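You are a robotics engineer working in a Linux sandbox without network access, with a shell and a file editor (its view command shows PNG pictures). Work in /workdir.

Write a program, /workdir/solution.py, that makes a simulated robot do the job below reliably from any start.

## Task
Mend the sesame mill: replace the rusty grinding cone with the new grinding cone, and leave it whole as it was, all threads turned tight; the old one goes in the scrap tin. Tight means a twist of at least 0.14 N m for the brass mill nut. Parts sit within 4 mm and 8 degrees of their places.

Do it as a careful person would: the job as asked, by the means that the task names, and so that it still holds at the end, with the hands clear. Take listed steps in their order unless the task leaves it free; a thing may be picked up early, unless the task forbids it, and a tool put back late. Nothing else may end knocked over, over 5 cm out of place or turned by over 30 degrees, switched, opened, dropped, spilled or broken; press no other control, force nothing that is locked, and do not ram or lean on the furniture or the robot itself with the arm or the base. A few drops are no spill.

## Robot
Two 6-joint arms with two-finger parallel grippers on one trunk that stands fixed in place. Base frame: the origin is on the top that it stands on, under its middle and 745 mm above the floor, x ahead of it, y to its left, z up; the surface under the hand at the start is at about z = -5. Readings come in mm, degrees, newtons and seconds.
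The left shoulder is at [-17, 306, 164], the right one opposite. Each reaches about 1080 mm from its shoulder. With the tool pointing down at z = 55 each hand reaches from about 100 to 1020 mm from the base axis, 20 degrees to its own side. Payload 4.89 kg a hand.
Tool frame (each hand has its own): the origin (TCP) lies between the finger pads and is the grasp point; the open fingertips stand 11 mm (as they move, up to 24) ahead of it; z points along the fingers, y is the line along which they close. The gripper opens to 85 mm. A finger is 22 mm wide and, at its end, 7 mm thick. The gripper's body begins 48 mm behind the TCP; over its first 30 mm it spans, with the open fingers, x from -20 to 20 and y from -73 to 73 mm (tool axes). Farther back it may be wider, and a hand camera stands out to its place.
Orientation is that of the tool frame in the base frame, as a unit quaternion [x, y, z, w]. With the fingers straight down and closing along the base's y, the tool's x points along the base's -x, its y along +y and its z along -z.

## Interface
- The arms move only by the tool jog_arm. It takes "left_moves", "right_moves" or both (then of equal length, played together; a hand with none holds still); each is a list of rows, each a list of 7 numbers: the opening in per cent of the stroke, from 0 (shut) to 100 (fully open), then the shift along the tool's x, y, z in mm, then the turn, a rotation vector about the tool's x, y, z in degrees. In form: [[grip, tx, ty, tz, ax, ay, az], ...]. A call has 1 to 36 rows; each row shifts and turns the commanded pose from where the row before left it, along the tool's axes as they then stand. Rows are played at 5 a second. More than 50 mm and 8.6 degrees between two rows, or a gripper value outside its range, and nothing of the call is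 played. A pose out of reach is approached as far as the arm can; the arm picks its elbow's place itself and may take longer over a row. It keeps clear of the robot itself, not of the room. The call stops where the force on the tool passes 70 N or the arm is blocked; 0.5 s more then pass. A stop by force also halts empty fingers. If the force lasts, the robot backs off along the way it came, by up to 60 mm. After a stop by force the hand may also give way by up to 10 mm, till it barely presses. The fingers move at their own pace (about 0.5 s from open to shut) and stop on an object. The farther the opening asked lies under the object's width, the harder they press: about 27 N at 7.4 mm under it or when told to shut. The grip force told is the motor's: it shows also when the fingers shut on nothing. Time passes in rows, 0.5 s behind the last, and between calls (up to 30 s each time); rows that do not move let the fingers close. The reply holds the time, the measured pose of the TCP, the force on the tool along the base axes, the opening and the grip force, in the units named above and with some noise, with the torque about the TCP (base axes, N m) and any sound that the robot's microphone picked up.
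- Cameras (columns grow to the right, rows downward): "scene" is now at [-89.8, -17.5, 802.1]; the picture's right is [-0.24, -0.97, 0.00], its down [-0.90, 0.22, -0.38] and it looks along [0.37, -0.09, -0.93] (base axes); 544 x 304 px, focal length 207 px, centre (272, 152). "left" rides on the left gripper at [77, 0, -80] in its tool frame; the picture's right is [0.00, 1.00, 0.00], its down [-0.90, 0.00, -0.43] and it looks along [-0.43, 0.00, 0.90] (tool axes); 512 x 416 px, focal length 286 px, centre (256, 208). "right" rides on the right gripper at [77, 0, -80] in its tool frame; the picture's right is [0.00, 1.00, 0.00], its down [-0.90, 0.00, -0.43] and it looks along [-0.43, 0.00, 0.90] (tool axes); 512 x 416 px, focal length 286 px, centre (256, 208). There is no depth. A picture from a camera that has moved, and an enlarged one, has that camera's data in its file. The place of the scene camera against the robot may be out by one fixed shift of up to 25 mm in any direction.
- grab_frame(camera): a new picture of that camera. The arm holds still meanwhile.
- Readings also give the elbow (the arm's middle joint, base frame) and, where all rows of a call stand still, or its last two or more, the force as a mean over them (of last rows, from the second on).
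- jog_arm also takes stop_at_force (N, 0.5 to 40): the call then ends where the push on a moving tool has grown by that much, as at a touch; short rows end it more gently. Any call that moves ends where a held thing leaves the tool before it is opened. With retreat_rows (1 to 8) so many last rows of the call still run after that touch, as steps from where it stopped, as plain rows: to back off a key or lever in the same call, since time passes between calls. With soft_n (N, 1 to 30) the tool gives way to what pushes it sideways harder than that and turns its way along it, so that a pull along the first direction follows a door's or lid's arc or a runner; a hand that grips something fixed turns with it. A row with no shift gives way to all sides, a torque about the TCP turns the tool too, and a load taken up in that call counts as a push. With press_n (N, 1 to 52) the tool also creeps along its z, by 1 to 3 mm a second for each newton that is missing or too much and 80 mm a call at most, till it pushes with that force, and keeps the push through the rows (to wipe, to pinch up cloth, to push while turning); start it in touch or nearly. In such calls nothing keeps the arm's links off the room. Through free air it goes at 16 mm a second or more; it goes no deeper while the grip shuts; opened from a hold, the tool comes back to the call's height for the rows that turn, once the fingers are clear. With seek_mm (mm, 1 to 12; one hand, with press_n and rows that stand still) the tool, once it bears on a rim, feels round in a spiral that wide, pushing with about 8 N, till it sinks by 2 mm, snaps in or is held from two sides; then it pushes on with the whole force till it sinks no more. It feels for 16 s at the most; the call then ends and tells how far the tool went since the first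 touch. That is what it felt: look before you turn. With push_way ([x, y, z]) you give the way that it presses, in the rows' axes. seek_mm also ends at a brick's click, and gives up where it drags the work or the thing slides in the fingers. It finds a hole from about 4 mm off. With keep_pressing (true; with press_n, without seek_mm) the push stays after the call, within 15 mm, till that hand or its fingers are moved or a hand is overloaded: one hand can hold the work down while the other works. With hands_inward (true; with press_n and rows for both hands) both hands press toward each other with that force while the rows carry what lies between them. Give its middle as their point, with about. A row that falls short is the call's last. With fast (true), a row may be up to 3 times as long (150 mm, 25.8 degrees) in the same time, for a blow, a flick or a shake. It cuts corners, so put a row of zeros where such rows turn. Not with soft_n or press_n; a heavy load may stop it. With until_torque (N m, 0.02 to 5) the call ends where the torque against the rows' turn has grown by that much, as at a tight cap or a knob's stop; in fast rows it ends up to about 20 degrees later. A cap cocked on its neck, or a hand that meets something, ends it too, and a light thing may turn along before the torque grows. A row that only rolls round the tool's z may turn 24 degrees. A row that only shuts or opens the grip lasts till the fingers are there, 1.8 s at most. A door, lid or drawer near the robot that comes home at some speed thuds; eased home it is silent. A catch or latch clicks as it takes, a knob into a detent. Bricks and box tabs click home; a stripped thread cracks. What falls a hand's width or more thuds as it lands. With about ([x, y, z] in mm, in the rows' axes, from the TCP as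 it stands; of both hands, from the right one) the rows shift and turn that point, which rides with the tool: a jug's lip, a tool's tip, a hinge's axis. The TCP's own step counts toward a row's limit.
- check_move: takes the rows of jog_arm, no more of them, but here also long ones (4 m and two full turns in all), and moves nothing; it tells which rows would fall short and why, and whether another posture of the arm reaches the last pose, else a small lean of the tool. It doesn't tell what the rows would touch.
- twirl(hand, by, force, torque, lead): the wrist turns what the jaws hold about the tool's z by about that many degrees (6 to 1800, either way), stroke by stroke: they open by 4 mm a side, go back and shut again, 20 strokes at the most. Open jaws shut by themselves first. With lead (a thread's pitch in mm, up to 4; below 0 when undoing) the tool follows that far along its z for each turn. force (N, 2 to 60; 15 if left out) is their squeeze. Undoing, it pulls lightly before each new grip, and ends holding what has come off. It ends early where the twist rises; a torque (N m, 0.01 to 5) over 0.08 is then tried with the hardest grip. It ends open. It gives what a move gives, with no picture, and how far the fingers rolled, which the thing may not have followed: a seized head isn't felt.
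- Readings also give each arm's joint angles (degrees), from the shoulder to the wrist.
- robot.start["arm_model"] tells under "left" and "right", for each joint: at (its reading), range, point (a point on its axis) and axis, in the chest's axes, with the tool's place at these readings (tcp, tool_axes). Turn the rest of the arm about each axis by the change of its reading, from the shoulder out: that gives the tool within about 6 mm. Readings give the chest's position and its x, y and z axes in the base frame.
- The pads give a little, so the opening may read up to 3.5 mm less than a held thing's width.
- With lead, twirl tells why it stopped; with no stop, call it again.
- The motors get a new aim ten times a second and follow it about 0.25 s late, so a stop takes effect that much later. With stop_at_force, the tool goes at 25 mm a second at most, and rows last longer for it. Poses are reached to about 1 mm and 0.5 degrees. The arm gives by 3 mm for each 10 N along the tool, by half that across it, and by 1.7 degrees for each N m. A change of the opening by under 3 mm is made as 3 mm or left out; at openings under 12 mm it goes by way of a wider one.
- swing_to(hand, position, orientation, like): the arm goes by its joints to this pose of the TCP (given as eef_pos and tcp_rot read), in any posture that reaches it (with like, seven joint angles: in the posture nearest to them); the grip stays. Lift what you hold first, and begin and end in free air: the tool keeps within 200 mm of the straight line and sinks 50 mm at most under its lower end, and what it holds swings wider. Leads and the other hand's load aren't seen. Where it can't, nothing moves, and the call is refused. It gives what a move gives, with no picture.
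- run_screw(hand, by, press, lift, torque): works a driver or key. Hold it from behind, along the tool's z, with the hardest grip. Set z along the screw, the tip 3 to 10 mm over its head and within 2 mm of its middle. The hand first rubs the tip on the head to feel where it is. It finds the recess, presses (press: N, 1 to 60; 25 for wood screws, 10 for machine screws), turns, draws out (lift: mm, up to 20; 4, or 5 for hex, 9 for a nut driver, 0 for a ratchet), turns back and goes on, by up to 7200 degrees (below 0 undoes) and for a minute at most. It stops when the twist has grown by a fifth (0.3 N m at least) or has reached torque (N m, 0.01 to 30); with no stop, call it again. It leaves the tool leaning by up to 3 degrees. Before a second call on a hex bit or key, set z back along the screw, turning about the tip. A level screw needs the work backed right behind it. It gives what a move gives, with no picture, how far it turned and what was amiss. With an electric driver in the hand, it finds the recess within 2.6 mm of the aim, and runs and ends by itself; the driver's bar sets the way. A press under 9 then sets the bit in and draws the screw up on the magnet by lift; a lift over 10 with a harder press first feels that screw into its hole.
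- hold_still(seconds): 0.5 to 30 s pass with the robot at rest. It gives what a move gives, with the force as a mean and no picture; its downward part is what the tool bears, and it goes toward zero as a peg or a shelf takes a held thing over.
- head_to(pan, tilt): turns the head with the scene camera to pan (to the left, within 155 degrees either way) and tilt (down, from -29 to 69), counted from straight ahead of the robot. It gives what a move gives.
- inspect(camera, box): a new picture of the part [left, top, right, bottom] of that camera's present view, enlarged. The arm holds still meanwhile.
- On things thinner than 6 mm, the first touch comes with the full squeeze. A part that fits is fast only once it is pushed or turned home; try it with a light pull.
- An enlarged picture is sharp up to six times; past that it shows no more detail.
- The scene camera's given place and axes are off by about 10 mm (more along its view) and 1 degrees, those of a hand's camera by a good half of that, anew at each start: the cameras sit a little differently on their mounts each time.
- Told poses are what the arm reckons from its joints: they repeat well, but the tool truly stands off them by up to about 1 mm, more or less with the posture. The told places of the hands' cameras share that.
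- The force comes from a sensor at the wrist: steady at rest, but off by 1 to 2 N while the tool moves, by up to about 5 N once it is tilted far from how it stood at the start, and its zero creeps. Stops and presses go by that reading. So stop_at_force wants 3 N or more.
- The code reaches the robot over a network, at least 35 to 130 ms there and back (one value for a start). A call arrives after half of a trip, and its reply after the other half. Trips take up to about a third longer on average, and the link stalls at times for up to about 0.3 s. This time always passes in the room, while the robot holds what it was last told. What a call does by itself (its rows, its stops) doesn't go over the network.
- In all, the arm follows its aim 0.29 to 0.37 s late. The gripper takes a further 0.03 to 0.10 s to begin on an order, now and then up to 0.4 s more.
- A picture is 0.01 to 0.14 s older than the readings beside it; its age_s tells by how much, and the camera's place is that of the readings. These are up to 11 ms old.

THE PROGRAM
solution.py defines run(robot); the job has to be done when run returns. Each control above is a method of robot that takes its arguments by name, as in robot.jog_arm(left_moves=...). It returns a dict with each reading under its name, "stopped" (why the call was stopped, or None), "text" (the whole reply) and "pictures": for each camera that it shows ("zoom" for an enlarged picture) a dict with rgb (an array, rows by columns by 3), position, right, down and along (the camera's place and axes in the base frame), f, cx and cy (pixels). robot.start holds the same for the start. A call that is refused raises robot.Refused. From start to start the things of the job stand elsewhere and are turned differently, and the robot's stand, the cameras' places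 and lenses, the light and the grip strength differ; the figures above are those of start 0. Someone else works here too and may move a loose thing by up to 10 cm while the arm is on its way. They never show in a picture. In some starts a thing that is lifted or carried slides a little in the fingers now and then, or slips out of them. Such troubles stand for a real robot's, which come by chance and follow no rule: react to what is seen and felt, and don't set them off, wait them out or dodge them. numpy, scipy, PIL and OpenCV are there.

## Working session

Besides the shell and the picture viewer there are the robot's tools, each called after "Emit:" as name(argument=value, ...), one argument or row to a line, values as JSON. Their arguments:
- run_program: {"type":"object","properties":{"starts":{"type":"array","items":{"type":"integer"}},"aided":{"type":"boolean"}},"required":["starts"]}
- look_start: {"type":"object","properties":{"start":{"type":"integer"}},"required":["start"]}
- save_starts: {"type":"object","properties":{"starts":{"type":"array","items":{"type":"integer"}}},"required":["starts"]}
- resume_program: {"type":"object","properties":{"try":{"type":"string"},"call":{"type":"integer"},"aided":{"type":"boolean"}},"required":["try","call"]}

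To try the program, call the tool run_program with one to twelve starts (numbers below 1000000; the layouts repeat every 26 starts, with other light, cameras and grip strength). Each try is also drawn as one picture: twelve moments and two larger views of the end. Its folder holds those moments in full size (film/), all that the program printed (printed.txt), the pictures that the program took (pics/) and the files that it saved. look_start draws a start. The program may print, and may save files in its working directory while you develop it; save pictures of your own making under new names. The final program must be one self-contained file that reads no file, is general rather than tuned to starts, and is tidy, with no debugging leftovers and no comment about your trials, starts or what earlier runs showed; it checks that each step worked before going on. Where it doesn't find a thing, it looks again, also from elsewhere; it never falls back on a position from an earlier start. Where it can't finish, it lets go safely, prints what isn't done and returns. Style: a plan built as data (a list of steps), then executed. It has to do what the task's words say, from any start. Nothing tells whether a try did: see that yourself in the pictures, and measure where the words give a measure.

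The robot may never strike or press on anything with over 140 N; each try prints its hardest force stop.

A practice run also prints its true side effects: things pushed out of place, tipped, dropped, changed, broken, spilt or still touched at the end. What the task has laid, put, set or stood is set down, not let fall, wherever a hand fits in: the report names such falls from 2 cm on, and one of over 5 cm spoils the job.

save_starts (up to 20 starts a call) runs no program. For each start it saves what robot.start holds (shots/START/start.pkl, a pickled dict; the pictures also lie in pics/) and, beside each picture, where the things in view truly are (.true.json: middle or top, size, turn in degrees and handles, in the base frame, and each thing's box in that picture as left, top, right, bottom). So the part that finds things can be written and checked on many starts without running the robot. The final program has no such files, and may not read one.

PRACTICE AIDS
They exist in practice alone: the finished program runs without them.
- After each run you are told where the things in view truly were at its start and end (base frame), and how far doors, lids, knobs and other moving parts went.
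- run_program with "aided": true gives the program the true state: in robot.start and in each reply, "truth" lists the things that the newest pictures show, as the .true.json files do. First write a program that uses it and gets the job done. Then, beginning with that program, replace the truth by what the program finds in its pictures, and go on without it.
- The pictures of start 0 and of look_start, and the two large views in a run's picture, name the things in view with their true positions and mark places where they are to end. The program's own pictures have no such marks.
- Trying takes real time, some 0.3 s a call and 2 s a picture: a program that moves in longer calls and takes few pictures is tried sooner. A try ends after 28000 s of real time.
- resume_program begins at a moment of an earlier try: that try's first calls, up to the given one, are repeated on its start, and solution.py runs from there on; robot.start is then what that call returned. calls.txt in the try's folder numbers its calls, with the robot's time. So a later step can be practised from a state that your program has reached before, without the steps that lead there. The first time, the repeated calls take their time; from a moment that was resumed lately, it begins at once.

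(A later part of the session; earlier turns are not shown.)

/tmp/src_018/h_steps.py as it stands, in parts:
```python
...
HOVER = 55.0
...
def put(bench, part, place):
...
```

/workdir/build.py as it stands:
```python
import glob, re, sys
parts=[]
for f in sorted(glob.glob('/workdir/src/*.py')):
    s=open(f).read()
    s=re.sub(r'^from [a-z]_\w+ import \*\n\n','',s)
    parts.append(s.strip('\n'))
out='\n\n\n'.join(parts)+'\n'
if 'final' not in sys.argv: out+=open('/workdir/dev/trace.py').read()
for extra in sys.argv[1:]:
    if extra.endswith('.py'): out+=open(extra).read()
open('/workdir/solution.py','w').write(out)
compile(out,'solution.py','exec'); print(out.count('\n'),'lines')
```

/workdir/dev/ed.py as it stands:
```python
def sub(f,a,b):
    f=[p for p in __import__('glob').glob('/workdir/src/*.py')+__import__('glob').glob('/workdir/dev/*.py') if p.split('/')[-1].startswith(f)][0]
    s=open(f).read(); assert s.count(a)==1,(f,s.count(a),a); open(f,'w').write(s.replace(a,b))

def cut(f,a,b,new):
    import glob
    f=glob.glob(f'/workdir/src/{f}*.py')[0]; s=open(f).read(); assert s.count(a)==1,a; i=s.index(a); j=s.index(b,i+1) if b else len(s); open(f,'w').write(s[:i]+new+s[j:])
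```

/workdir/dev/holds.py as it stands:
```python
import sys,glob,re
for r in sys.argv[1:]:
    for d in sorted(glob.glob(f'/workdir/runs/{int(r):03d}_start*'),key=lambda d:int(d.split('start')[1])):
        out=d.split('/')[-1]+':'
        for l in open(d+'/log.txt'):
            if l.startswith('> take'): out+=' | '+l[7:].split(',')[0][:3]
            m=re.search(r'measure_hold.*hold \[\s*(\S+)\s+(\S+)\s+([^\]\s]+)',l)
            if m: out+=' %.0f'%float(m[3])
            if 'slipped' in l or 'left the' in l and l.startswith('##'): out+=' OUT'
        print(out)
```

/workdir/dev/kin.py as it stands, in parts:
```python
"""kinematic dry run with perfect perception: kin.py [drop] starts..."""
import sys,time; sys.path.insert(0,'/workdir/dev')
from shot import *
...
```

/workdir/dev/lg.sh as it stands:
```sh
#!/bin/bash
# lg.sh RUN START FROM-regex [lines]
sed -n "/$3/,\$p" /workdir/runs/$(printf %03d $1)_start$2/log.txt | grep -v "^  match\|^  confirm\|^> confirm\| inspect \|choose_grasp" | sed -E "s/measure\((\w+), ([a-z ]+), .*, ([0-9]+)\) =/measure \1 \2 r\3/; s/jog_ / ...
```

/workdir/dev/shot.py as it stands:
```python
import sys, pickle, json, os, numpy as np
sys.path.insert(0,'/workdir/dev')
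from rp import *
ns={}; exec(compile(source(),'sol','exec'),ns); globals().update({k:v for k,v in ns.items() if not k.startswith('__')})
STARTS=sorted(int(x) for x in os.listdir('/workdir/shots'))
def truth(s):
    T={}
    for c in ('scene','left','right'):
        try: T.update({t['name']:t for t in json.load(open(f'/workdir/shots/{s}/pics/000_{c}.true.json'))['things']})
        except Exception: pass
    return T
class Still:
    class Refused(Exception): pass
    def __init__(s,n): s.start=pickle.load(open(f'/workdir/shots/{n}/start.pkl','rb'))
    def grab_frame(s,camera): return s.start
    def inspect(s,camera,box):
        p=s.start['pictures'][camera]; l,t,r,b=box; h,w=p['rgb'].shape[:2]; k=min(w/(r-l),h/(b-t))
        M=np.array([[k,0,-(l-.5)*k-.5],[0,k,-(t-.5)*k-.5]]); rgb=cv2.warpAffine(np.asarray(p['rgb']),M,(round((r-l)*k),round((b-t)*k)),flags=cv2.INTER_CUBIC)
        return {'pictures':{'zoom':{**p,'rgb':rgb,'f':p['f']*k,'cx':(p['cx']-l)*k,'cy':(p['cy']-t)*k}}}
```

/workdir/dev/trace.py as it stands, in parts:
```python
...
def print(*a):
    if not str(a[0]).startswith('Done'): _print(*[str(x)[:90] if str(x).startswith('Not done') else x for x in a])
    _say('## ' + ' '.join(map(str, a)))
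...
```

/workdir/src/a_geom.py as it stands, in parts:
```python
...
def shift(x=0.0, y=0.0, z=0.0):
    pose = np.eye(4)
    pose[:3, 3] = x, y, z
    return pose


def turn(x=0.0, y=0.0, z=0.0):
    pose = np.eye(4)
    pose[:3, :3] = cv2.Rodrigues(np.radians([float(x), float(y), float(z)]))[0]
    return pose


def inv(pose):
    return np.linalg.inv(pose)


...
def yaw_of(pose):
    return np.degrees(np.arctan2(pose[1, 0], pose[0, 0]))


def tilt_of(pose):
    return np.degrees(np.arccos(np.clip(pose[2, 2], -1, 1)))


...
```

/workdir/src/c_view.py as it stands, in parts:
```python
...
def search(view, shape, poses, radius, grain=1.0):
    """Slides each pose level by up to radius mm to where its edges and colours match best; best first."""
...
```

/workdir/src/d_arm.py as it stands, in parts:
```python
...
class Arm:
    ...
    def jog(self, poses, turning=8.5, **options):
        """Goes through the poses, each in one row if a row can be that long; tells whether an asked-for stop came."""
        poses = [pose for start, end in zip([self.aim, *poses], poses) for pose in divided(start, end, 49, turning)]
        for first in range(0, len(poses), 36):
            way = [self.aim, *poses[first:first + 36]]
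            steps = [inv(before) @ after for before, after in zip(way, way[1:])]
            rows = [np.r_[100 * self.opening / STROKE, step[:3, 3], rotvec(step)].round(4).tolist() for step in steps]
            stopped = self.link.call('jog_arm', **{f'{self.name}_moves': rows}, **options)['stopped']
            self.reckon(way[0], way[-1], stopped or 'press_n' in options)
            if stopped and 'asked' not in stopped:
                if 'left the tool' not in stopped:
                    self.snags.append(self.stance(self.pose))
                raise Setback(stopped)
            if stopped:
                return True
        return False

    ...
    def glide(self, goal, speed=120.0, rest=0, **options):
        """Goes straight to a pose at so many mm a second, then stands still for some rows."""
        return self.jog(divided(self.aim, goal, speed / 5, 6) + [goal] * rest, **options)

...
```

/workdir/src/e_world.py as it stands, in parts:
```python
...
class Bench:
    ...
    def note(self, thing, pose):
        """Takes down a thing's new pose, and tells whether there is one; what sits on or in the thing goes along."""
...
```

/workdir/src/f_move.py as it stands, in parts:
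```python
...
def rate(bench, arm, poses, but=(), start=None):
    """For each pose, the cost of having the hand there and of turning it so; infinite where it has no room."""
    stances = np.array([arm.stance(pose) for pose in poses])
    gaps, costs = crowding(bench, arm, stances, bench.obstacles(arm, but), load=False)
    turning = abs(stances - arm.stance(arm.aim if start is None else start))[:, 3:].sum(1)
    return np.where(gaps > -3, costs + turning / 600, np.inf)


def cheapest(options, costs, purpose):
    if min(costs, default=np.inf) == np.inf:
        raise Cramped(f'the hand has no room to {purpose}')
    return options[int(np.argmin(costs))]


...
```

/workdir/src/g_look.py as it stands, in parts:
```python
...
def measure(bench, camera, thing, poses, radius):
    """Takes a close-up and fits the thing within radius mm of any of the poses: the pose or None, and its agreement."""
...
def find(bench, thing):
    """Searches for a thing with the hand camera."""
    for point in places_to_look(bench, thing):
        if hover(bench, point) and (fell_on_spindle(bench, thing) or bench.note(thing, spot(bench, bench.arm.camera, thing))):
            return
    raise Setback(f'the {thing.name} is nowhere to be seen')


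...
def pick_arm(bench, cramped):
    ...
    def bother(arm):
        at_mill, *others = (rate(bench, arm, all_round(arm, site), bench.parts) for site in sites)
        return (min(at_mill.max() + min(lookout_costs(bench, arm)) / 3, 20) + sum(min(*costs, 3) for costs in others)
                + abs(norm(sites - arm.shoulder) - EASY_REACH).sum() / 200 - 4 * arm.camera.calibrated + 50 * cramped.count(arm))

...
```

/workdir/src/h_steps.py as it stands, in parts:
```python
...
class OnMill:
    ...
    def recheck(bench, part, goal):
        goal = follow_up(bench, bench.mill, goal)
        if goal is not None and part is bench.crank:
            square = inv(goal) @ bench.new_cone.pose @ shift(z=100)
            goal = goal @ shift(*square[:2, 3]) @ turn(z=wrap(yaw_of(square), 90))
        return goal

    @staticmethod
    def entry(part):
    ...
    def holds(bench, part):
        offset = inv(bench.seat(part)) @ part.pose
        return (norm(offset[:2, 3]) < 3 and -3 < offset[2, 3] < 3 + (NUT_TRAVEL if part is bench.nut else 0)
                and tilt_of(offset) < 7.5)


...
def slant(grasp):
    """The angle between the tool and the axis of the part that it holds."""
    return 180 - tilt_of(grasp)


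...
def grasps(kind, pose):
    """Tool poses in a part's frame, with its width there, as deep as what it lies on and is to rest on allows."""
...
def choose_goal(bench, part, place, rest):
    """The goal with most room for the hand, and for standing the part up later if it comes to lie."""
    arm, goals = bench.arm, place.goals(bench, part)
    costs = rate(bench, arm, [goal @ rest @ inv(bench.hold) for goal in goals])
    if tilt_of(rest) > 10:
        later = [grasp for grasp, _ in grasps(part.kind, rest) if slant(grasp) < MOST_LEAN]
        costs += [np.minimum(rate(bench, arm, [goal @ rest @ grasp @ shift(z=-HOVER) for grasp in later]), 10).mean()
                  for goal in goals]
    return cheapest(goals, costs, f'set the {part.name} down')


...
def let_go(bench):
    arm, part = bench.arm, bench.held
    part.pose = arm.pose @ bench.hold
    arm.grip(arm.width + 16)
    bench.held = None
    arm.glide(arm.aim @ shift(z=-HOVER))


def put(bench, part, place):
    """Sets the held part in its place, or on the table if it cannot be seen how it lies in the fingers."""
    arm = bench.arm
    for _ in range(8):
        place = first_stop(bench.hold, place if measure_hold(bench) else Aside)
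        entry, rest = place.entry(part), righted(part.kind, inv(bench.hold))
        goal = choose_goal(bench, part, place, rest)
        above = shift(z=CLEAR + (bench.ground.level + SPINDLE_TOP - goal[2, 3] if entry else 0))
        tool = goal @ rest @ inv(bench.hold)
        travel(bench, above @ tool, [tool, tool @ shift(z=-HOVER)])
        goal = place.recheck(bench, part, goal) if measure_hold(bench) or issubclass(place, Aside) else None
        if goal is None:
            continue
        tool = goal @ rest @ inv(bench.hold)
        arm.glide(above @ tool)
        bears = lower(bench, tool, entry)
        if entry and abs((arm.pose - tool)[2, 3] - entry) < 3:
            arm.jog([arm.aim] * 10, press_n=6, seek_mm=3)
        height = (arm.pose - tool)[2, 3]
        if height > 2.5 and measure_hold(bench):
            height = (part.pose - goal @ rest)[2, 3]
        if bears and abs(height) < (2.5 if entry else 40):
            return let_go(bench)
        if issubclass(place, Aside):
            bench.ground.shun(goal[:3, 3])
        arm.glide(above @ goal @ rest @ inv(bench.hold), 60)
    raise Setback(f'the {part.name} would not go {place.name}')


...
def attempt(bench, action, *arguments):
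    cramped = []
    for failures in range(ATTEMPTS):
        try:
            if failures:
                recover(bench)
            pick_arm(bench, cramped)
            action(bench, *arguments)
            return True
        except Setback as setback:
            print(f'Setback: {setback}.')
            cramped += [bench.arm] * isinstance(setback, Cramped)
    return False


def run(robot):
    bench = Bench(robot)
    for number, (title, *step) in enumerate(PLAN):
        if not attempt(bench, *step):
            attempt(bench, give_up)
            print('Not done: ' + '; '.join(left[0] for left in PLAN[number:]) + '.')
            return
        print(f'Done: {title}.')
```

```bash
cd /workdir && cat > /tmp/e9.py <<'E'
import sys; sys.path.insert(0,'/workdir/dev')
from ed import *
cut('h_',"    if tilt_of(rest) > 10:\n        later","    return cheapest(goals, costs",'''    if place is Lying:
        later = [grasp for grasp, _ in grasps(part.kind, rest) if slant(grasp) < 65]
        costs += [min(20, *sum(rate(bench, arm, [goal @ rest @ grasp @ shift(z=-back) for grasp in later]) for back in (0, HOVER)))
                  for goal in goals]
''')
E
python /tmp/e9.py; export OMP_NUM_THREADS=1; python dev/kin.py 43 5:6 17 147 43:44 25:26| sed 's/ cpu[0-9]*//; s/Not done: //; s/Setback: //g' | cut -c1-130; python build.py
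```

```text
(43, 0) 248s Lne120/21 Lne120/20 Lne60/60 
(5, 6) 294s cone[ 365 -180]L Lne105/5 Lne105/5 Lne105/5 Lne105/5 Lne105/6 Lne105/5 Lne105/5 Lne105/5 Lne105/6 Lne105/5 Lne105/5 Ln
(17, 0) 236s Lne90/9 Lne60/60 
(147, 0) 235s Lne135/36 Lne60/60 
(43, 44) 225s cone[295 -30]L Lne105/5 Lne75/75 
(25, 26) 221s cone[ 430 -105]L Lne105/5 Lne75/75 
1864 lines
```

Emit:
run_program(
  starts=[0,17,43,21,23,24,25,16],
  aided=true,
)

```text
start 0: the program ran to its end; ended at 607 s after 325 calls; force stops 0; side effects: none; picture: runs/023_start0/film.png
truly, at the start (base frame, mm): sesame mill middle [238.0, -258.0, 95.0], turned 89.0 degrees; new grinding cone middle [17.0, -183.0, 45.0], turned -70.0 degrees; mill crank middle [240.0, -215.0, 183.0], turned 89.0 degrees; brass mill nut middle [238.0, -258.0, 187.0], turned 89.0 degrees; rusty grinding cone middle [238.0, -258.0, 129.0], turned 89.0 degrees; scrap tin top [290.0, 25.0, -1.0], turned 53.0 degrees
truly, at the end (base frame, mm): sesame mill middle [238.0, -258.0, 95.0], turned 89.0 degrees; new grinding cone middle [238.0, -259.0, 129.0], turned -91.0 degrees; mill crank middle [239.0, -215.0, 183.0], turned 89.0 degrees; brass mill nut middle [238.0, -258.0, 187.0], turned 82.0 degrees; rusty grinding cone middle [301.0, 32.0, 49.0], turned 114.0 degrees; scrap tin top [290.0, 25.0, -1.0], turned 53.0 degrees
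The nut is tight: 0.22 N m.
calls 325 cpu 78

start 17: the program ran to its end; ended at 660 s after 365 calls; force stops 0; side effects: none; picture: runs/023_start17/film.png
truly, at the start (base frame, mm): sesame mill middle [243.0, 58.0, 92.0], turned -56.0 degrees; new grinding cone middle [99.0, -76.0, 12.0], turned 113.0 degrees; mill crank middle [262.0, 19.0, 181.0], turned -66.0 degrees; brass mill nut middle [243.0, 58.0, 185.0], turned -56.0 degrees; rusty grinding cone middle [244.0, 58.0, 126.0], turned -66.0 degrees; scrap tin top [152.0, -196.0, -3.0], turned -107.0 degrees; sesame mill leaflet middle [492.0, 246.0, 126.0], turned -81.0 degrees
truly, at the end (base frame, mm): sesame mill middle [243.0, 58.0, 92.0], turned -57.0 degrees; new grinding cone middle [243.0, 58.0, 126.0], turned -146.0 degrees; mill crank middle [268.0, 22.0, 181.0], turned -56.0 degrees; brass mill nut middle [243.0, 58.0, 185.0], turned -73.0 degrees; rusty grinding cone middle [144.0, -206.0, 47.0], turned -107.0 degrees; scrap tin top [152.0, -196.0, -3.0], turned -107.0 degrees; sesame mill leaflet middle [492.0, 246.0, 126.0], turned -81.0 degrees
The nut is tight: 0.24 N m.
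calls 365 cpu 81

start 43: the program ran to its end; ended at 732 s after 405 calls; force stops 0; side effects: none; picture: runs/023_start43/film.png
truly, at the start (base frame, mm): sesame mill middle [197.0, 133.0, 94.0], turned -41.0 degrees; new grinding cone middle [90.0, -28.0, 14.0], turned -87.0 degrees; mill crank middle [237.0, 116.0, 183.0], turned -24.0 degrees; brass mill nut middle [197.0, 133.0, 187.0], turned -41.0 degrees; rusty grinding cone middle [197.0, 134.0, 128.0], turned -24.0 degrees; scrap tin top [150.0, -190.0, -1.0], turned -107.0 degrees; sesame mill leaflet middle [450.0, 253.0, 127.0], turned -94.0 degrees
truly, at the end (base frame, mm): sesame mill middle [197.0, 133.0, 94.0], turned -41.0 degrees; new grinding cone middle [197.0, 133.0, 128.0], turned -138.0 degrees; mill crank middle [226.0, 101.0, 183.0], turned -48.0 degrees; brass mill nut middle [197.0, 133.0, 187.0], turned 51.0 degrees; rusty grinding cone middle [141.0, -199.0, 49.0], turned -47.0 degrees; scrap tin top [150.0, -190.0, -1.0], turned -107.0 degrees; sesame mill leaflet middle [450.0, 253.0, 127.0], turned -94.0 degrees
Setback: stopped in row 10 (left hand): it sank and bears again, or is held from two sides; the commanded pose is now the measured one.
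The nut is tight: 0.22 N m.
calls 405 cpu 110

start 21: the program ran to its end; ended at 573 s after 332 calls; force stops 0; side effects: none; picture: runs/023_start21/film.png
truly, at the start (base frame, mm): sesame mill middle [184.0, 54.0, 99.0], turned -136.0 degrees; new grinding cone middle [220.0, -111.0, 49.0], turned 106.0 degrees; mill crank middle [153.0, 24.0, 187.0], turned -136.0 degrees; brass mill nut middle [184.0, 54.0, 191.0], turned -136.0 degrees; rusty grinding cone middle [184.0, 54.0, 133.0], turned -136.0 degrees; scrap tin top [85.0, -220.0, 3.0], turned -113.0 degrees; shed crock middle [557.0, -460.0, 75.0], turned -91.0 degrees; sesame mill leaflet middle [485.0, 359.0, 132.0], turned -97.0 degrees
truly, at the end (base frame, mm): sesame mill middle [184.0, 54.0, 99.0], turned -136.0 degrees; new grinding cone middle [184.0, 55.0, 133.0], turned 132.0 degrees; mill crank middle [152.0, 25.0, 187.0], turned -138.0 degrees; brass mill nut middle [184.0, 54.0, 191.0], turned -129.0 degrees; rusty grinding cone middle [84.0, -207.0, 53.0], turned -173.0 degrees; scrap tin top [85.0, -220.0, 3.0], turned -113.0 degrees
Setback: the fingers did not close on the nut as they should.
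The nut is tight: 0.23 N m.
calls 332 cpu 76

start 23: the program ran to its end; ended at 550 s after 329 calls; force stops 0; side effects: none; picture: runs/023_start23/film.png
truly, at the start (base frame, mm): sesame mill middle [185.0, 116.0, 96.0], turned -156.0 degrees; new grinding cone middle [204.0, -74.0, 47.0], turned -92.0 degrees; mill crank middle [145.0, 99.0, 185.0], turned -156.0 degrees; brass mill nut middle [185.0, 116.0, 189.0], turned -156.0 degrees; rusty grinding cone middle [185.0, 116.0, 130.0], turned -156.0 degrees; scrap tin top [79.0, -206.0, 1.0], turned -118.0 degrees; sesame mill leaflet middle [504.0, 324.0, 130.0], turned -103.0 degrees
truly, at the end (base frame, mm): sesame mill middle [185.0, 117.0, 96.0], turned -156.0 degrees; new grinding cone middle [185.0, 116.0, 130.0], turned -66.0 degrees; mill crank middle [146.0, 98.0, 185.0], turned -156.0 degrees; brass mill nut middle [185.0, 117.0, 189.0], turned -115.0 degrees; rusty grinding cone middle [88.0, -198.0, 51.0], turned -179.0 degrees; scrap tin top [79.0, -206.0, 1.0], turned -118.0 degrees
The nut is tight: 0.26 N m.
calls 329 cpu 80

start 24: the program ran to its end; ended at 669 s after 365 calls; force stops 0; side effects: none; picture: runs/023_start24/film.png
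truly, at the start (base frame, mm): sesame mill middle [200.0, 24.0, 96.0], turned -99.0 degrees; new grinding cone middle [353.0, -165.0, 47.0], turned 79.0 degrees; mill crank middle [193.0, -19.0, 185.0], turned -99.0 degrees; brass mill nut middle [200.0, 24.0, 189.0], turned -99.0 degrees; rusty grinding cone middle [200.0, 24.0, 130.0], turned -99.0 degrees; scrap tin top [54.0, -221.0, 1.0], turned -80.0 degrees; shed crock middle [572.0, -458.0, 73.0], turned -87.0 degrees
truly, at the end (base frame, mm): sesame mill middle [200.0, 25.0, 96.0], turned -98.0 degrees; new grinding cone middle [199.0, 24.0, 130.0], turned 81.0 degrees; mill crank middle [192.0, -19.0, 185.0], turned -99.0 degrees; brass mill nut middle [200.0, 25.0, 189.0], turned -71.0 degrees; rusty grinding cone middle [57.0, -208.0, 51.0], turned -141.0 degrees
Setback: stopped in row 5 (left hand): the held thing left the tool; the commanded pose is now the measured one.
The nut is tight: 0.23 N m.
calls 365 cpu 101

start 25: the program ran to its end; ended at 559 s after 320 calls; force stops 0; side effects: none; picture: runs/023_start25/film.png
truly, at the start (base frame, mm): sesame mill middle [176.0, 100.0, 93.0], turned -154.0 degrees; new grinding cone middle [313.0, -91.0, 44.0], turned -122.0 degrees; mill crank middle [137.0, 81.0, 181.0], turned -154.0 degrees; brass mill nut middle [176.0, 100.0, 186.0], turned -154.0 degrees; rusty grinding cone middle [176.0, 100.0, 127.0], turned -154.0 degrees; scrap tin top [163.0, -219.0, -2.0], turned -86.0 degrees; shed crock middle [599.0, -419.0, 70.0], turned -85.0 degrees; sesame mill leaflet middle [504.0, 274.0, 126.0], turned -91.0 degrees
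truly, at the end (base frame, mm): sesame mill middle [177.0, 100.0, 93.0], turned -154.0 degrees; new grinding cone middle [176.0, 100.0, 127.0], turned -153.0 degrees; mill crank middle [137.0, 81.0, 181.0], turned -153.0 degrees; brass mill nut middle [177.0, 100.0, 186.0], turned -158.0 degrees; rusty grinding cone middle [167.0, -207.0, 48.0], turned -177.0 degrees; scrap tin top [163.0, -219.0, -2.0], turned -86.0 degrees
The nut is tight: 0.23 N m.
calls 320 cpu 62

start 16: the program ran to its end; ended at 557 s after 325 calls; force stops 0; side effects: none; picture: runs/023_start16/film.png
truly, at the start (base frame, mm): sesame mill middle [169.0, -155.0, 98.0], turned 134.0 degrees; new grinding cone middle [189.0, 32.0, 49.0], turned 143.0 degrees; mill crank middle [139.0, -124.0, 186.0], turned 134.0 degrees; brass mill nut middle [169.0, -155.0, 191.0], turned 134.0 degrees; rusty grinding cone middle [169.0, -155.0, 132.0], turned 134.0 degrees; scrap tin top [309.0, 270.0, 3.0], turned 87.0 degrees
truly, at the end (base frame, mm): sesame mill middle [169.0, -155.0, 98.0], turned 134.0 degrees; new grinding cone middle [169.0, -156.0, 132.0], turned 135.0 degrees; mill crank middle [138.0, -124.0, 186.0], turned 135.0 degrees; brass mill nut middle [169.0, -155.0, 191.0], turned 152.0 degrees; rusty grinding cone middle [314.0, 258.0, 53.0], turned -153.0 degrees; scrap tin top [309.0, 270.0, 3.0], turned 87.0 degrees
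The nut is tight: 0.25 N m.
calls 325 cpu 69
```

```bash
cd /workdir && dev/lg.sh 23 43 "> take(new cone, on the mill" 62 165; echo; grep -n -B14 -A3 "Setback" runs/023_start21/log.txt | grep -v "match\|inspect\|choose" | cut -c1-190
```

```text
> take(new cone,on the mill)
> reach_for(new cone,on the mill)
> travel((315.14 -54.91 158.82 y6.9 t180.0)
 #219 t414.6 l10 g49  [315.2,-54.8,159.0] F[-0.5,-0.2,-0.2] M[0.03,-0.08,0.01] w40.3 f0.1 r-125.7  
 measure left new cone r12 [(315.26 -54.96 -5.18 y29.6 t0.0),0.73]
> travel((315.26 -54.96 158.82 y7.1 t180.0)
 #221 t418.5 l2 g49  [315.1,-55.0,158.9] F[-0.7,-0.5,-0.3] M[0.08,-0.1,0.0] w40.3 f0.0 r-125.7  
 #222 t422.3 l4 g49 {S} [315.1,-55.4,78.7] F[0.1,0.0,0.2] M[0.02,0.01,0.01] w40.3 f0.0 r-125.7  
 reach_for(new cone,on the mill) = 24
 #223 t423.5 l2 g0  [315.0,-55.4,78.9] F[-0.2,-0.6,0.4] M[0.04,-0.03,0.0] w24.0 f36.8 r-125.7  
 #224 t424.9 l4 g0  [314.6,-54.9,123.9] F[-0.5,-0.1,-2.4] M[0.04,-0.06,-0.02] w24.0 f37.1 r-125.6  
 TRUE new grinding cone ([315.0,-55.0,90.0],-150.0,0)
> put(new cone,on the mill)
 measure_hold() = True hold [ 0.36 -0.09 84.43] rv [-0.23  0.02]
> travel((196.74 133.60 322.85 y26.3 t179.8)
 #226 t428.5 l11 g0  [196.2,132.8,322.6] F[-0.2,0.1,-2.6] M[0.01,-0.03,-0.01] w24.0 f36.2 r-113.7  
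 TRUE new grinding cone ([196.0,133.0,289.0],-131.0,0)
 measure_hold() = True hold [-0.02  0.08 84.  ] rv [ 0.04 -0.04]
 measure left mill r12 [(196.48 133.79 -5.18 y-41.3 t0.0),0.81]
 #229 t430.5 l1 g0  [196.3,133.5,322.2] F[0.0,0.0,-2.4] M[0.03,-0.01,-0.01] w24.0 f37.0 r-113.9  
 TRUE new grinding cone ([197.0,134.0,288.0],-131.0,0)
 #230 t432.7 l2 g0 {S} [196.1,133.4,281.5] F[-0.3,0.2,-1.9] M[-0.01,-0.03,0.02] w24.0 f36.9 r-113.8  
 TRUE new grinding cone ([196.0,134.0,247.0],-131.0,0)
 #231 t433.6 l1 g0  [196.0,133.4,281.6] F[-0.2,0.2,-1.8] M[0.01,-0.01,0.03] w24.0 f36.4 r-113.8  
 #232 t434.4 l1 g0  [196.0,133.4,281.5] F[-0.3,0.3,-1.9] M[-0.01,-0.03,0.03] w24.0 f37.0 r-113.8  
 #233 t435.2 l1 g0  [196.0,133.4,281.5] F[-0.2,0.1,-1.7] M[0.02,-0.01,0.02] w24.0 f36.9 r-113.8  
 #234 t436.0 l1 g0  [196.0,133.4,281.6] F[-0.3,0.1,-2.0] M[0.02,-0.03,0.03] w24.0 f36.6 r-113.8  
 #235 t436.9 l1 g0  [196.0,133.4,281.5] F[-0.2,0.1,-1.9] M[0.02,-0.03,0.03] w24.0 f36.8 r-113.8  
 #236 t437.7 l1 g0  [196.0,133.4,281.5] F[-0.2,0.3,-2.1] M[-0.02,-0.03,0.03] w24.0 f36.4 r-113.8  
 #237 t438.9 l3 g0  [196.0,133.4,281.5] F[-0.1,0.2,-1.8] M[-0.01,0.0,0.03] w24.0 f36.7 r-113.8  
 #238 t440.7 l6 g0 {S} [196.2,134.4,273.6] F[-0.7,0.0,-1.8] M[0.04,-0.1,0.0] w24.0 f36.5 r-114.0  
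 TRUE new grinding cone ([197.0,134.0,240.0],-131.0,0)
 #239 t441.9 l3 g0  [196.2,134.4,273.7] F[-0.6,0.1,-1.6] M[0.02,-0.09,-0.01] w24.0 f36.9 r-114.0  
 #240 t443.5 l5 g0 {S} [196.6,133.5,251.9] F[-0.2,0.2,-1.8] M[0.0,-0.02,0.0] w24.0 f37.0 r-113.9  
 TRUE new grinding cone ([197.0,133.0,218.0],-131.0,0)
 #241 t444.8 l3 g0  [196.5,133.6,251.9] F[-0.2,0.1,-2.2] M[0.01,-0.02,0.01] w24.0 f36.6 r-113.9  
 #242 t446.6 l5 g0 {S} [196.6,133.4,229.9] F[-0.1,-0.4,-1.7] M[0.08,0.0,0.01] w24.0 f36.4 r-114.1  
 TRUE new grinding cone ([196.0,133.0,196.0],-131.0,0)
 #243 t447.8 l3 g0  [196.6,133.6,229.6] F[-0.2,0.1,-2.0] M[0.02,-0.02,0.02] w24.0 f37.0 r-114.1  
 TRUE new grinding cone ([196.0,133.0,195.0],-131.0,0)
 #244 t449.4 l5 g0 {S} [196.6,133.3,208.4] F[-0.1,-0.3,-1.8] M[0.05,-0.02,0.0] w24.0 f36.7 r-114.1  
 TRUE new grinding cone ([197.0,133.0,174.0],-131.0,0)
 #245 t450.6 l3 g0  [196.5,133.3,208.0] F[-0.3,-0.2,-1.8] M[0.06,-0.04,0.01] w24.0 f36.9 r-114.1  
 #246 t452.3 l5 g0 {S} [196.3,133.5,186.9] F[-0.5,-0.2,-1.8] M[0.05,-0.07,0.0] w24.0 f37.1 r-114.2  
 TRUE new grinding cone ([197.0,133.0,153.0],-131.0,1)
 #247 t453.5 l3 g0  [196.3,133.6,186.9] F[-0.7,-0.1,-1.8] M[0.04,-0.08,0.01] w24.0 f36.7 r-114.2  
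 TRUE new grinding cone ([197.0,133.0,153.0],-131.0,0)
 #248 t455.2 l5 g0 {S} [196.3,133.5,164.5] F[-0.4,0.0,-2.1] M[0.03,-0.05,0.0] w24.0 f36.9 r-113.9  
 TRUE new grinding cone ([196.0,134.0,131.0],-131.0,0)
 #249 t456.4 l3 g0  [196.4,133.5,164.7] F[-0.5,0.1,-2.2] M[0.02,-0.07,0.01] w24.0 f36.9 r-113.9  
 TRUE new grinding cone ([197.0,134.0,131.0],-131.0,0)
 #250 t457.6 l3 g0 {S} [196.3,133.8,161.8] F[-1.1,0.6,2.7] M[0.07,-0.02,0.02] w24.0 f36.6 r-113.9  
 TRUE new grinding cone ([197.0,134.0,128.0],-131.0,0)
 #251 t458.8 l3 g0  [196.3,133.8,161.8] F[-0.7,0.4,2.7] M[0.07,0.03,0.01] w24.0 f36.9 r-113.9  
 lower((196.44 133.77 161.83 y26.3 t179.9),115.60) = True
> let_go()
 #252 t460.4 l2 g47  [196.2,133.9,162.0] F[-0.1,-0.3,-0.3] M[0.07,-0.01,0.01] w40.6 f0.1 r-113.9  
 TRUE new grinding cone ([196.0,134.0,128.0],-131.0,0)
 #253 t461.9 l4 g47  [196.1,133.8,240.1] F[-0.3,-0.1,-1.0] M[0.02,-0.04,-0.01] w40.3 f0.1 r-113.9  
 measure left mill r12 [(196.74 133.55 -5.17 y-41.4 t0.0),0.78]
 measure left new cone r4 [(196.75 133.85 78.67 y42.1 t0.0),0.59]
## Done: fit the new cone.

510-> confirm(nut)
515-  measure(left, nut, [(390.11 -10.43 -0.69 y1.8 t0.0) ..51], 12) = [(390.18 -9.94 -0.69 y9.6 t0.0), 0.82]
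516-  confirm(nut) = True
518-> travel((390.18 -9.94 106.01 y-110.4 t180.0), [(390.18 -9.94 26.01 y-110.4 t180.0)])
519-     #216 t370.2 jog_ l2 g56  [390.0, -10.0, 105.0] F[-0.5, -0.2, 1.0] M[0.04, -0.08, -0.01] w48.3 f0.1 r107.7  
520-     #217 t374.1 jog_ l4 g56 {'stop_at_force': 10.0} [389.8, -10.2, 26.3] F[0.3, 0.2, 0.9] M[-0.04, 0.05, 0.01] w48.3 f0.1 r107.7  
521-          TRUE brass mill nut ([340.0, -45.0, 7.0], -124.0, 0)
522-  reach_for(nut, on the mill) = 30
523-     #218 t376.0 jog_ l2 g0  [389.6, -10.2, 26.1] F[0.2, 0.4, 0.7] M[-0.06, 0.04, 0.02] w0.0 f31.9 r107.6  
524:## Setback: the fingers did not close on the nut as they should.
525-> recover()
526-     #219 t378.1 jog_ l7 g0  [389.9, -10.2, 105.7] F[0.1, 0.0, 0.4] M[0.0, 0.03, -0.01] w0.0 f31.9 r107.6  
527-> take(nut, on the mill)
```

```bash
cd /workdir && dev/lg.sh 23 43 "> put(crank, on the mill" 75 165 | grep -v "l1 g0"
```

```text
> put(crank,on the mill)
 measure_hold() = True hold [ 0.51 -0.16 26.17] rv [-0.84 -0.18]
> travel((197.01 133.63 264.60 y138.5 t179.1)
 #263 t483.5 l21 g0  [197.2,133.7,264.5] F[0.0,-0.4,-1.2] M[0.12,0.05,0.01] w32.0 f36.8 r-2.0  
 TRUE mill crank ([229.0,106.0,260.0],-41.0,0)
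 measure_hold() = True hold [-0.19 -0.08 27.94] rv [0.05 0.04]
 measure left mill r12 [(196.76 133.58 -5.17 y-41.1 t0.0),0.75]
 #266 t485.6 l2 g0  [197.4,134.6,266.5] F[-0.5,-0.2,-0.8] M[0.09,-0.04,-0.02] w32.0 f37.2 r-8.3  
 TRUE mill crank ([225.0,103.0,261.0],-48.0,0)
 #267 t488.6 l3 g0 {S} [196.7,134.1,209.3] F[-0.3,0.2,-1.1] M[0.05,-0.01,0.01] w32.0 f37.4 r-8.4  
 TRUE mill crank ([225.0,103.0,205.0],-48.0,0)
 #269 t490.6 l3 g0  [196.6,134.2,209.5] F[-0.4,0.1,-0.9] M[0.05,-0.03,0.01] w32.0 f36.8 r-8.4  
 #270 t492.2 l5 g0 {S} [196.7,134.2,203.0] F[-0.4,0.2,2.5] M[0.03,0.0,0.05] w32.0 f37.1 r-8.3  
 TRUE new grinding cone ([197.0,134.0,128.0],-134.0,0)
 TRUE mill crank ([225.0,103.0,198.0],-48.0,0)
 #271 t493.4 l3 g0  [196.7,134.2,203.0] F[0.0,0.0,2.7] M[0.05,0.01,0.05] w32.0 f37.0 r-8.3  
 lower((196.78 134.06 191.27 y132.3 t179.9),14.50) = True
 #272 t497.0 l10 g0 {'press_n': 6,'seek_mm': 3} [196.2,134.1,190.0] F[-0.6,0.3,0.1] M[-0.05,-0.11,0.0] w32.0 f37.1 r-8.5 STOP stopped in row 10 (left hand): it sank 
 TRUE new grinding cone ([196.0,134.0,128.0],-138.0,0)
 TRUE mill crank ([224.0,103.0,185.0],-48.0,0)
## Setback: stopped in row 10 (left hand): it sank and bears again,or is held from two sides
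> recover()
 #273 t499.0 l7 g0  [195.7,134.5,269.7] F[0.1,0.1,-1.7] M[0.05,0.04,-0.01] w32.0 f36.7 r-8.5  
 TRUE new grinding cone ([196.0,133.0,128.0],-138.0,0)
 TRUE mill crank ([224.0,103.0,264.0],-48.0,0)
> put(crank,on the mill)
 measure_hold() = True hold [-0.17  0.17 27.97] rv [0.04 0.33]
> travel((196.44 133.41 266.40 y138.8 t179.7)
 #275 t500.6 l2 g0  [196.7,133.3,266.2] F[-0.3,0.1,-1.3] M[0.05,0.0,0.0] w32.0 f36.4 r-1.7  
 TRUE mill crank ([228.0,106.0,261.0],-42.0,0)
 measure_hold() = True hold [-0.15  0.36 27.42] rv [0.08 0.15]
 measure left mill r12 [(196.89 133.73 -5.17 y-41.2 t0.0),0.76]
 #278 t502.8 l2 g0  [196.9,133.5,265.7] F[0.0,0.0,-1.1] M[0.06,0.04,-0.01] w32.0 f36.7 r-7.9  
 TRUE mill crank ([225.0,103.0,261.0],-48.0,0)
 #279 t505.7 l3 g0 {S} [196.6,133.6,208.6] F[-0.2,0.3,-1.5] M[0.02,-0.01,0.01] w32.0 f36.2 r-7.9  
 TRUE mill crank ([225.0,103.0,203.0],-48.0,0)
 TRUE mill crank ([225.0,103.0,204.0],-48.0,0)
 #281 t507.7 l3 g0  [196.6,133.6,208.9] F[-0.3,0.3,-0.9] M[0.01,-0.01,0.01] w32.0 f37.5 r-7.9  
 #282 t509.3 l5 g0 {S} [196.3,133.9,201.0] F[-0.3,-0.3,-0.9] M[0.05,-0.02,0.01] w32.0 f37.2 r-8.4  
 TRUE mill crank ([224.0,103.0,196.0],-48.0,0)
 #283 t510.6 l3 g0  [196.3,134.0,201.0] F[-0.2,-0.3,-0.8] M[0.06,0.0,0.0] w32.0 f36.9 r-8.4  
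 #284 t512.2 l5 g0 {S} [196.4,133.8,193.6] F[-0.2,-0.3,-1.3] M[0.05,-0.02,0.01] w32.0 f36.9 r-8.4  
 TRUE mill crank ([224.0,102.0,188.0],-48.0,0)
 #285 t513.4 l3 g0  [196.4,133.8,193.6] F[-0.4,-0.3,-1.5] M[0.08,-0.04,0.01] w32.0 f36.7 r-8.4  
 TRUE mill crank ([224.0,102.0,189.0],-48.0,0)
 #286 t514.6 l3 g0 {S} [196.5,133.5,189.7] F[-0.3,0.1,2.0] M[0.05,0.0,0.01] w32.0 f36.8 r-7.9  
 TRUE mill crank ([225.0,103.0,185.0],-48.0,0)
 #287 t515.8 l3 g0  [196.5,133.6,189.7] F[0.2,-0.1,2.0] M[0.01,0.01,0.01] w32.0 f36.5 r-7.9  
 lower((196.58 133.83 190.74 y132.2 t179.8),14.50) = True
> let_go()
 #288 t517.0 l2 g56  [196.4,133.6,188.7] F[0.0,-0.4,0.0] M[0.09,0.0,0.01] w48.3 f0.1 r-7.9  
 TRUE new grinding cone ([197.0,133.0,128.0],-138.0,1)
 TRUE mill crank ([226.0,101.0,183.0],-48.0,4)
 #289 t518.5 l4 g56  [196.8,134.1,269.4] F[-0.2,0.1,-0.3] M[0.03,-0.03,0.0] w48.3 f0.0 r-8.1  
 measure left mill r12 [(196.81 133.85 -5.17 y-41.1 t0.0),0.76]
 measure left crank r4 [(197.27 133.73 163.18 y-47.6 t4.3),0.80]
## Done: fit the crank.
> travel((196.83 133.82 326.83 y-117.5 t180.0)
 #292 t524.1 l16 g56  [-6.6,215.2,710.1] F[-0.4,-0.2,-0.2] M[0.06,-0.06,-0.01] w48.3 f0.2 r-8.3  
 #293 t527.7 r15 g100  [196.4,133.6,326.9] F[-0.3,0.2,0.1] M[-0.04,-0.03,-0.02] w85.1 f0.0 r0.0  
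> travel((154.30 152.30 266.78 y-137.4 t158.0)
 #295 t531.0 r10 g100  [153.9,152.6,266.9] F[-0.9,-0.9,-0.3] M[0.11,-0.11,0.04] w85.1 f0.0 r36.1  
> travel((252.27 170.68 269.11 y-90.2 t157.2)
 #297 t535.7 r17 g100  [252.8,170.6,269.2] F[0.7,-0.4,0.6] M[0.06,0.09,-0.05] w85.1 f0.1 r-31.3  
> travel((202.62 135.39 249.23 y17.1 t180.0)
 #299 t540.7 r19 g100  [202.6,135.6,249.1] F[0.5,0.0,0.1] M[-0.01,0.1,0.0] w85.1 f0.0 r-135.0  
> travel((189.99 140.27 252.17 y-71.5 t180.0)
 #301 t544.5 r13 g100  [190.1,140.2,251.9] F[0.3,0.1,-0.5] M[-0.01,0.08,-0.01] w85.1 f0.0 r-44.9  
> travel((202.86 140.77 252.03 y-162.7 t180.0)
 #303 t549.1 r17 g100  [203.1,140.6,251.6] F[0.3,0.4,0.2] M[-0.07,0.06,-0.02] w85.1 f0.0 r44.8  
> travel((204.25 127.50 252.39 y106.5 t180.0)
 #305 t552.9 r13 g100  [204.3,127.7,251.6] F[0.0,0.6,0.3] M[-0.1,0.02,-0.01] w85.1 f0.0 r135.0  
 calibrate() = None err [  2.56  -0.36 -11.46] [-0.04  1.08 -0.79] mill (197.00 133.86 -4.72 y-40.2 t0.0)
```

```bash
cd /workdir && cat > dev/yaws.py <<'E'
import sys,glob,re
for f in sorted(sum((glob.glob(f'/workdir/runs/{int(r):03d}_start*/log.txt') for r in sys.argv[1:]),[])):
    s=open(f).read(); m=float(re.search(r'TRUE sesame mill \(\[.*?\], (.*?),',s)[1]); o=f[14:-8]
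    for part,name,per in (('new cone','new grinding cone',90),('crank','mill crank',360)):
        i=s.rfind(f'> put({part}, on the mill')
        if i<0: continue
        j=s.find('> let_go',i); Y=lambda t:[int((float(y)-m+per/2)%per-per/2) for y in re.findall(r'TRUE %s \(\[.*?\], (.*?),'%name,t)]
        a=Y(s[j:]); o+=f'  {part} {Y(s[:j])[-1]} -> {[y for k,y in enumerate(a) if k==0 or y!=a[k-1]]}'
    print(o)
E
python dev/yaws.py 18 22 23
```

```text
018_start0  new cone 0 -> [0]  crank 0 -> [0]
018_start10  new cone 0 -> [0, 1]  crank 1 -> [1, 0, 1]
018_start11  new cone -1 -> [-1, 0]  crank 0 -> [0]
018_start13  new cone -1 -> [-1, -2]  crank -1 -> [-1, -2]
018_start14  new cone 0 -> [0]  crank 0 -> [0]
018_start15  new cone -6 -> []
018_start16  new cone -1 -> [-1]  crank 0 -> [0, -1]
018_start18  new cone 0 -> [0]  crank 0 -> [0]
018_start19  new cone 0 -> [0, 1]  crank 1 -> [1]
018_start20  new cone 0 -> [0]  crank 0 -> [0]
018_start3
018_start7
022_start0
022_start121  new cone -2 -> [-2]  crank -1 -> [-2]
022_start15  new cone 1 -> [0]  crank 0 -> [0]
022_start17
022_start3  new cone -1 -> [-2, -3]  crank -3 -> [-3]
022_start7  new cone -1 -> [-1]  crank 0 -> [-1]
023_start0  new cone -1 -> [-1, 0]  crank 0 -> [0]
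023_start16  new cone 1 -> [1]  crank 1 -> [1]
023_start17  new cone 0 -> [0]  crank -1 -> [0]
023_start21  new cone -2 -> [-2]  crank -1 -> [-2]
023_start23  new cone 1 -> [0]  crank 0 -> [0]
023_start24  new cone 1 -> [1, 0]  crank 0 -> [0]
023_start25  new cone 1 -> [1]  crank 0 -> [1]
023_start43  new cone 0 -> [0, -3, -7]  crank -7 -> [-7]
```

```bash
cd /workdir && cat > /tmp/e10.py <<'E'
import sys; sys.path.insert(0,'/workdir/dev')
from ed import *
sub('g_',"- 4 * arm.camera.calibrated + 50 *","- 30 * arm.camera.calibrated + 100 *")
sub('d_',"if stopped and 'asked' not in stopped:","if stopped and 'asked' not in stopped and 'seek_mm' not in options:")
sub('h_',"""        if goal is not None and part is bench.crank:
            square = inv(goal) @ bench.new_cone.pose @ shift(z=100)
""","""        if goal is not None and part is bench.crank:
            arm, cone = bench.arm, bench.new_cone
            arm.glide(arm.aim @ shift(-30, 30, -10), rest=1)
            bench.note(cone, measure(bench, arm.camera, cone, [cone.pose @ turn(z=yaw) for yaw in cone.kind.yaws], 4)[0])
            square = inv(goal) @ cone.pose @ shift(z=100)
""")
sub('h_',"""                and tilt_of(offset) < 7.5)""","""                and tilt_of(offset) < 7.5 and (part is not bench.crank or abs(yaw_of(offset)) < 4))""")
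sub('h_',"""            return let_go(bench)
""","""            if entry and part is bench.crank:
                hub = shift(*goal[:3, 3])
                arm.glide(hub @ turn(z=yaw_of(inv(goal) @ bench.mill.pose)) @ inv(hub) @ arm.aim, rest=1)
            return let_go(bench)
""")
E
python /tmp/e10.py; dev/lg.sh 23 24 "left the tool" 40 150 | grep -v "l1 g0"; dev/lg.sh 22 15 "left the tool" 22 150;  python dev/holds.py 22 23 | cut -c1-200
```

```text
 #156 t288.4 l9 g0  [262.0,-53.7,241.9] F[-0.1,0.8,0.8] M[-0.1,-0.03,-0.01] w0.0 f26.4 r110.1 STOP stopped in row 5 (left hand): the held thing left t
 TRUE new grinding cone ([429.0,-166.0,16.0],78.0,98)
## Setback: stopped in row 5 (left hand): the held thing left the tool
> recover()
 #157 t290.5 l7 g0  [261.9,-53.6,322.1] F[-0.9,1.4,0.7] M[-0.19,-0.13,-0.02] w0.0 f26.9 r110.1  
 TRUE new grinding cone ([430.0,-166.0,16.0],80.0,99)
> take(new cone,on the mill)
> reach_for(new cone,on the mill)
> find(new cone)
> travel((262.76 -54.18 300.00 y-111.8 t180.0)
 #158 t292.0 l3 g0  [262.7,-54.1,299.7] F[-0.9,1.4,1.0] M[-0.18,-0.15,-0.01] w0.0 f27.0 r120.2  
 #159 grab_frame {'camera': 'left'} 
 measure left new cone r35 [(386.99 -139.77 23.83 y80.9 t99.2),0.59]
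 measure left new cone r35 [None,0.10]
 measure left new cone r35 [None,0.13]
 spot(left,new cone) = (386.99 -139.77 23.83 y80.9 t99.2)
> travel((440.61 -170.43 103.86 y149.2 t174.1)
 #163 t308.4 l19 g49  [440.8,-170.4,103.3] F[-0.8,0.6,0.9] M[-0.09,-0.13,0.0] w42.4 f0.1 r15.7  
 measure left new cone r12 [(387.20 -140.50 23.36 y79.9 t99.0),0.64]
> travel((440.10 -171.83 103.60 y149.0 t174.0)
 #165 t313.0 l2 g49  [439.9,-171.3,103.5] F[-0.8,0.8,0.5] M[-0.12,-0.11,0.0] w42.4 f0.0 r15.5  
 #166 t316.9 l4 g49 {S} [447.1,-176.2,24.0] F[0.2,0.6,0.6] M[-0.09,0.0,-0.02] w42.4 f0.0 r15.4  
 reach_for(new cone,on the mill) = 24
 #167 t318.3 l2 g0  [447.0,-176.2,23.9] F[-0.3,0.6,0.5] M[-0.09,-0.06,0.0] w23.9 f33.0 r15.4  
 #168 t319.8 l4 g0  [446.7,-175.8,70.8] F[-0.3,0.7,-1.2] M[-0.13,-0.08,0.0] w23.9 f32.6 r15.4  
 TRUE new grinding cone ([430.0,-166.0,62.0],80.0,99)
> put(new cone,on the mill)
 measure_hold() = True hold [69.06 -0.61 -6.89] rv [-55.3    0.46]
> travel((379.76 94.92 70.12 y119.6 t174.3)
 #170 t325.5 l19 g0  [378.8,94.8,70.0] F[-0.2,1.3,-0.3] M[-0.23,-0.06,0.0] w23.9 f32.8 r-33.2  
 TRUE new grinding cone ([369.0,112.0,62.0],52.0,100)
 measure_hold() = True hold [69.27 -0.4  -7.25] rv [-55.32   0.23]
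 #172 grab_frame {'camera': 'left'} 
 TRUE new grinding cone ([369.0,112.0,63.0],52.0,100)
 TRUE new grinding cone ([370.0,112.0,62.0],52.0,100)
 #174 t329.6 l2 g0 {S} [379.4,94.8,29.2] F[-0.9,0.4,-0.6] M[-0.07,-0.17,0.02] w23.9 f32.5 r-33.5  
 TRUE new grinding cone ([369.0,112.0,21.0],52.0,100)
 #176 t331.9 l3 g0  [379.4,94.8,29.3] F[-0.9,0.6,-0.3] M[-0.11,-0.16,0.02] w23.9 f32.8 r-33.5  
 #194 t352.2 r13 g0  [465.3,80.0,189.7] F[-0.6,0.4,-0.6] M[-0.03,-0.1,0.01] w0.0 f29.3 r-51.0 STOP stopped in row 4 (right hand): the held thing left 
 TRUE mill crank ([473.0,67.0,18.0],-105.0,0)
## Setback: stopped in row 4 (right hand): the held thing left the tool
> recover()
 #195 t354.3 r7 g0  [465.2,79.5,269.2] F[-0.4,0.3,-0.8] M[-0.02,-0.03,-0.03] w0.0 f29.0 r-51.0  
> take(crank,on the mill)
> reach_for(crank,on the mill)
> find(crank)
> travel((465.16 79.92 300.00 y-81.0 t180.0)
 #196 t355.7 r3 g0  [465.0,80.5,300.2] F[-0.3,0.4,-0.5] M[-0.05,-0.04,0.01] w0.0 f29.3 r-59.8  
 #197 grab_frame {'camera': 'right'} 
 measure right crank r35 [(484.64 107.31 -3.60 y-104.9 t0.0),0.66]
 spot(right,crank) = (484.64 107.31 -3.60 y-104.9 t0.0)
> travel((484.64 107.31 102.93 y-104.9 t180.0)
 #199 t361.0 r6 g59  [485.0,107.8,102.6] F[-0.3,0.4,0.4] M[-0.04,-0.04,0.01] w50.5 f0.0 r-35.5  
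 measure right crank r12 [(484.83 107.72 -3.60 y-105.1 t0.0),0.69]
> travel((484.83 107.72 102.93 y-105.1 t180.0)
 #201 t363.4 r2 g59  [485.0,107.7,102.8] F[-0.3,0.3,0.5] M[-0.03,-0.05,0.01] w50.5 f0.1 r-35.5  
 #202 t367.4 r4 g59 {S} [485.0,107.5,23.1] F[-0.1,0.1,0.2] M[0.01,-0.03,0.02] w50.5 f0.0 r-35.0  
 #203 t369.4 r2 g0  [485.0,107.5,23.2] F[-0.7,-0.3,0.4] M[0.09,-0.1,0.02] w32.0 f38.1 r-35.0  
 #204 t370.9 r4 g0  [484.7,107.6,68.0] F[-0.3,0.1,-1.6] M[0.05,-0.05,-0.02] w32.0 f38.7 r-34.9  
 TRUE mill crank ([473.0,67.0,63.0],-105.0,0)
022_start0: | nut 30 31 31 30 31 30 31 31
022_start3: | nut 30 30 | cra 27 26 | rus 82 82 | new 82 82 | new 84 80 81 85 85 | cra 26 27 | nut 27 27
022_start7: | nut 29 29 | cra 24 24 | rus 84 84 | new 84 84 | cra 27 26 | nut 26 26
022_start15: | nut 29 29 | cra 26 27 | rus 82 82 | new 84 84 | cra 27 OUT | cra 28 28 | nut 26 25
022_start17: | new | new | new | new
022_start121: | new 48 48 | nut 30 30 | cra 28 27 | rus 85 85 | new 84 83 | cra 27 27 | nut 27 27
023_start0: | nut 30 30 | cra 25 27 | rus 85 84 | new 82 83 | new 85 84 | cra 27 27 | nut 26 26
023_start16: | nut 30 30 | cra 28 27 | rus 85 85 | new 84 84 | cra 27 27 | nut 27 27
023_start17: | new 13 13 | new 52 52 | nut 31 30 | cra 29 28 | rus 85 84 | new 85 84 | cra 27 28 | nut 27 26
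023_start21: | nut 30 30 | cra 27 26 | rus 85 85 | new 84 84 | cra 26 27 | nut | nut 27 27
023_start23: | nut 28 36 | cra 30 30 | rus 82 89 | new 84 84 | cra 27 27 | nut 26 27
023_start24: | nut 29 29 | cra 26 26 | rus 83 83 | new 85 OUT | new -7 -7 | new 51 55 | new 85 85 | cra 27 27 | nut 27 27
023_start25: | nut 34 34 | cra 27 27 | rus 85 84 | new 85 84 | cra 27 27 | nut 27 26
023_start43: | new -2 -2 | new -23 -23 | new 51 51 | nut 29 29 | cra 27 25 | rus 86 85 | new 84 84 | cra 26 28 28 27 | nut 26 27
```

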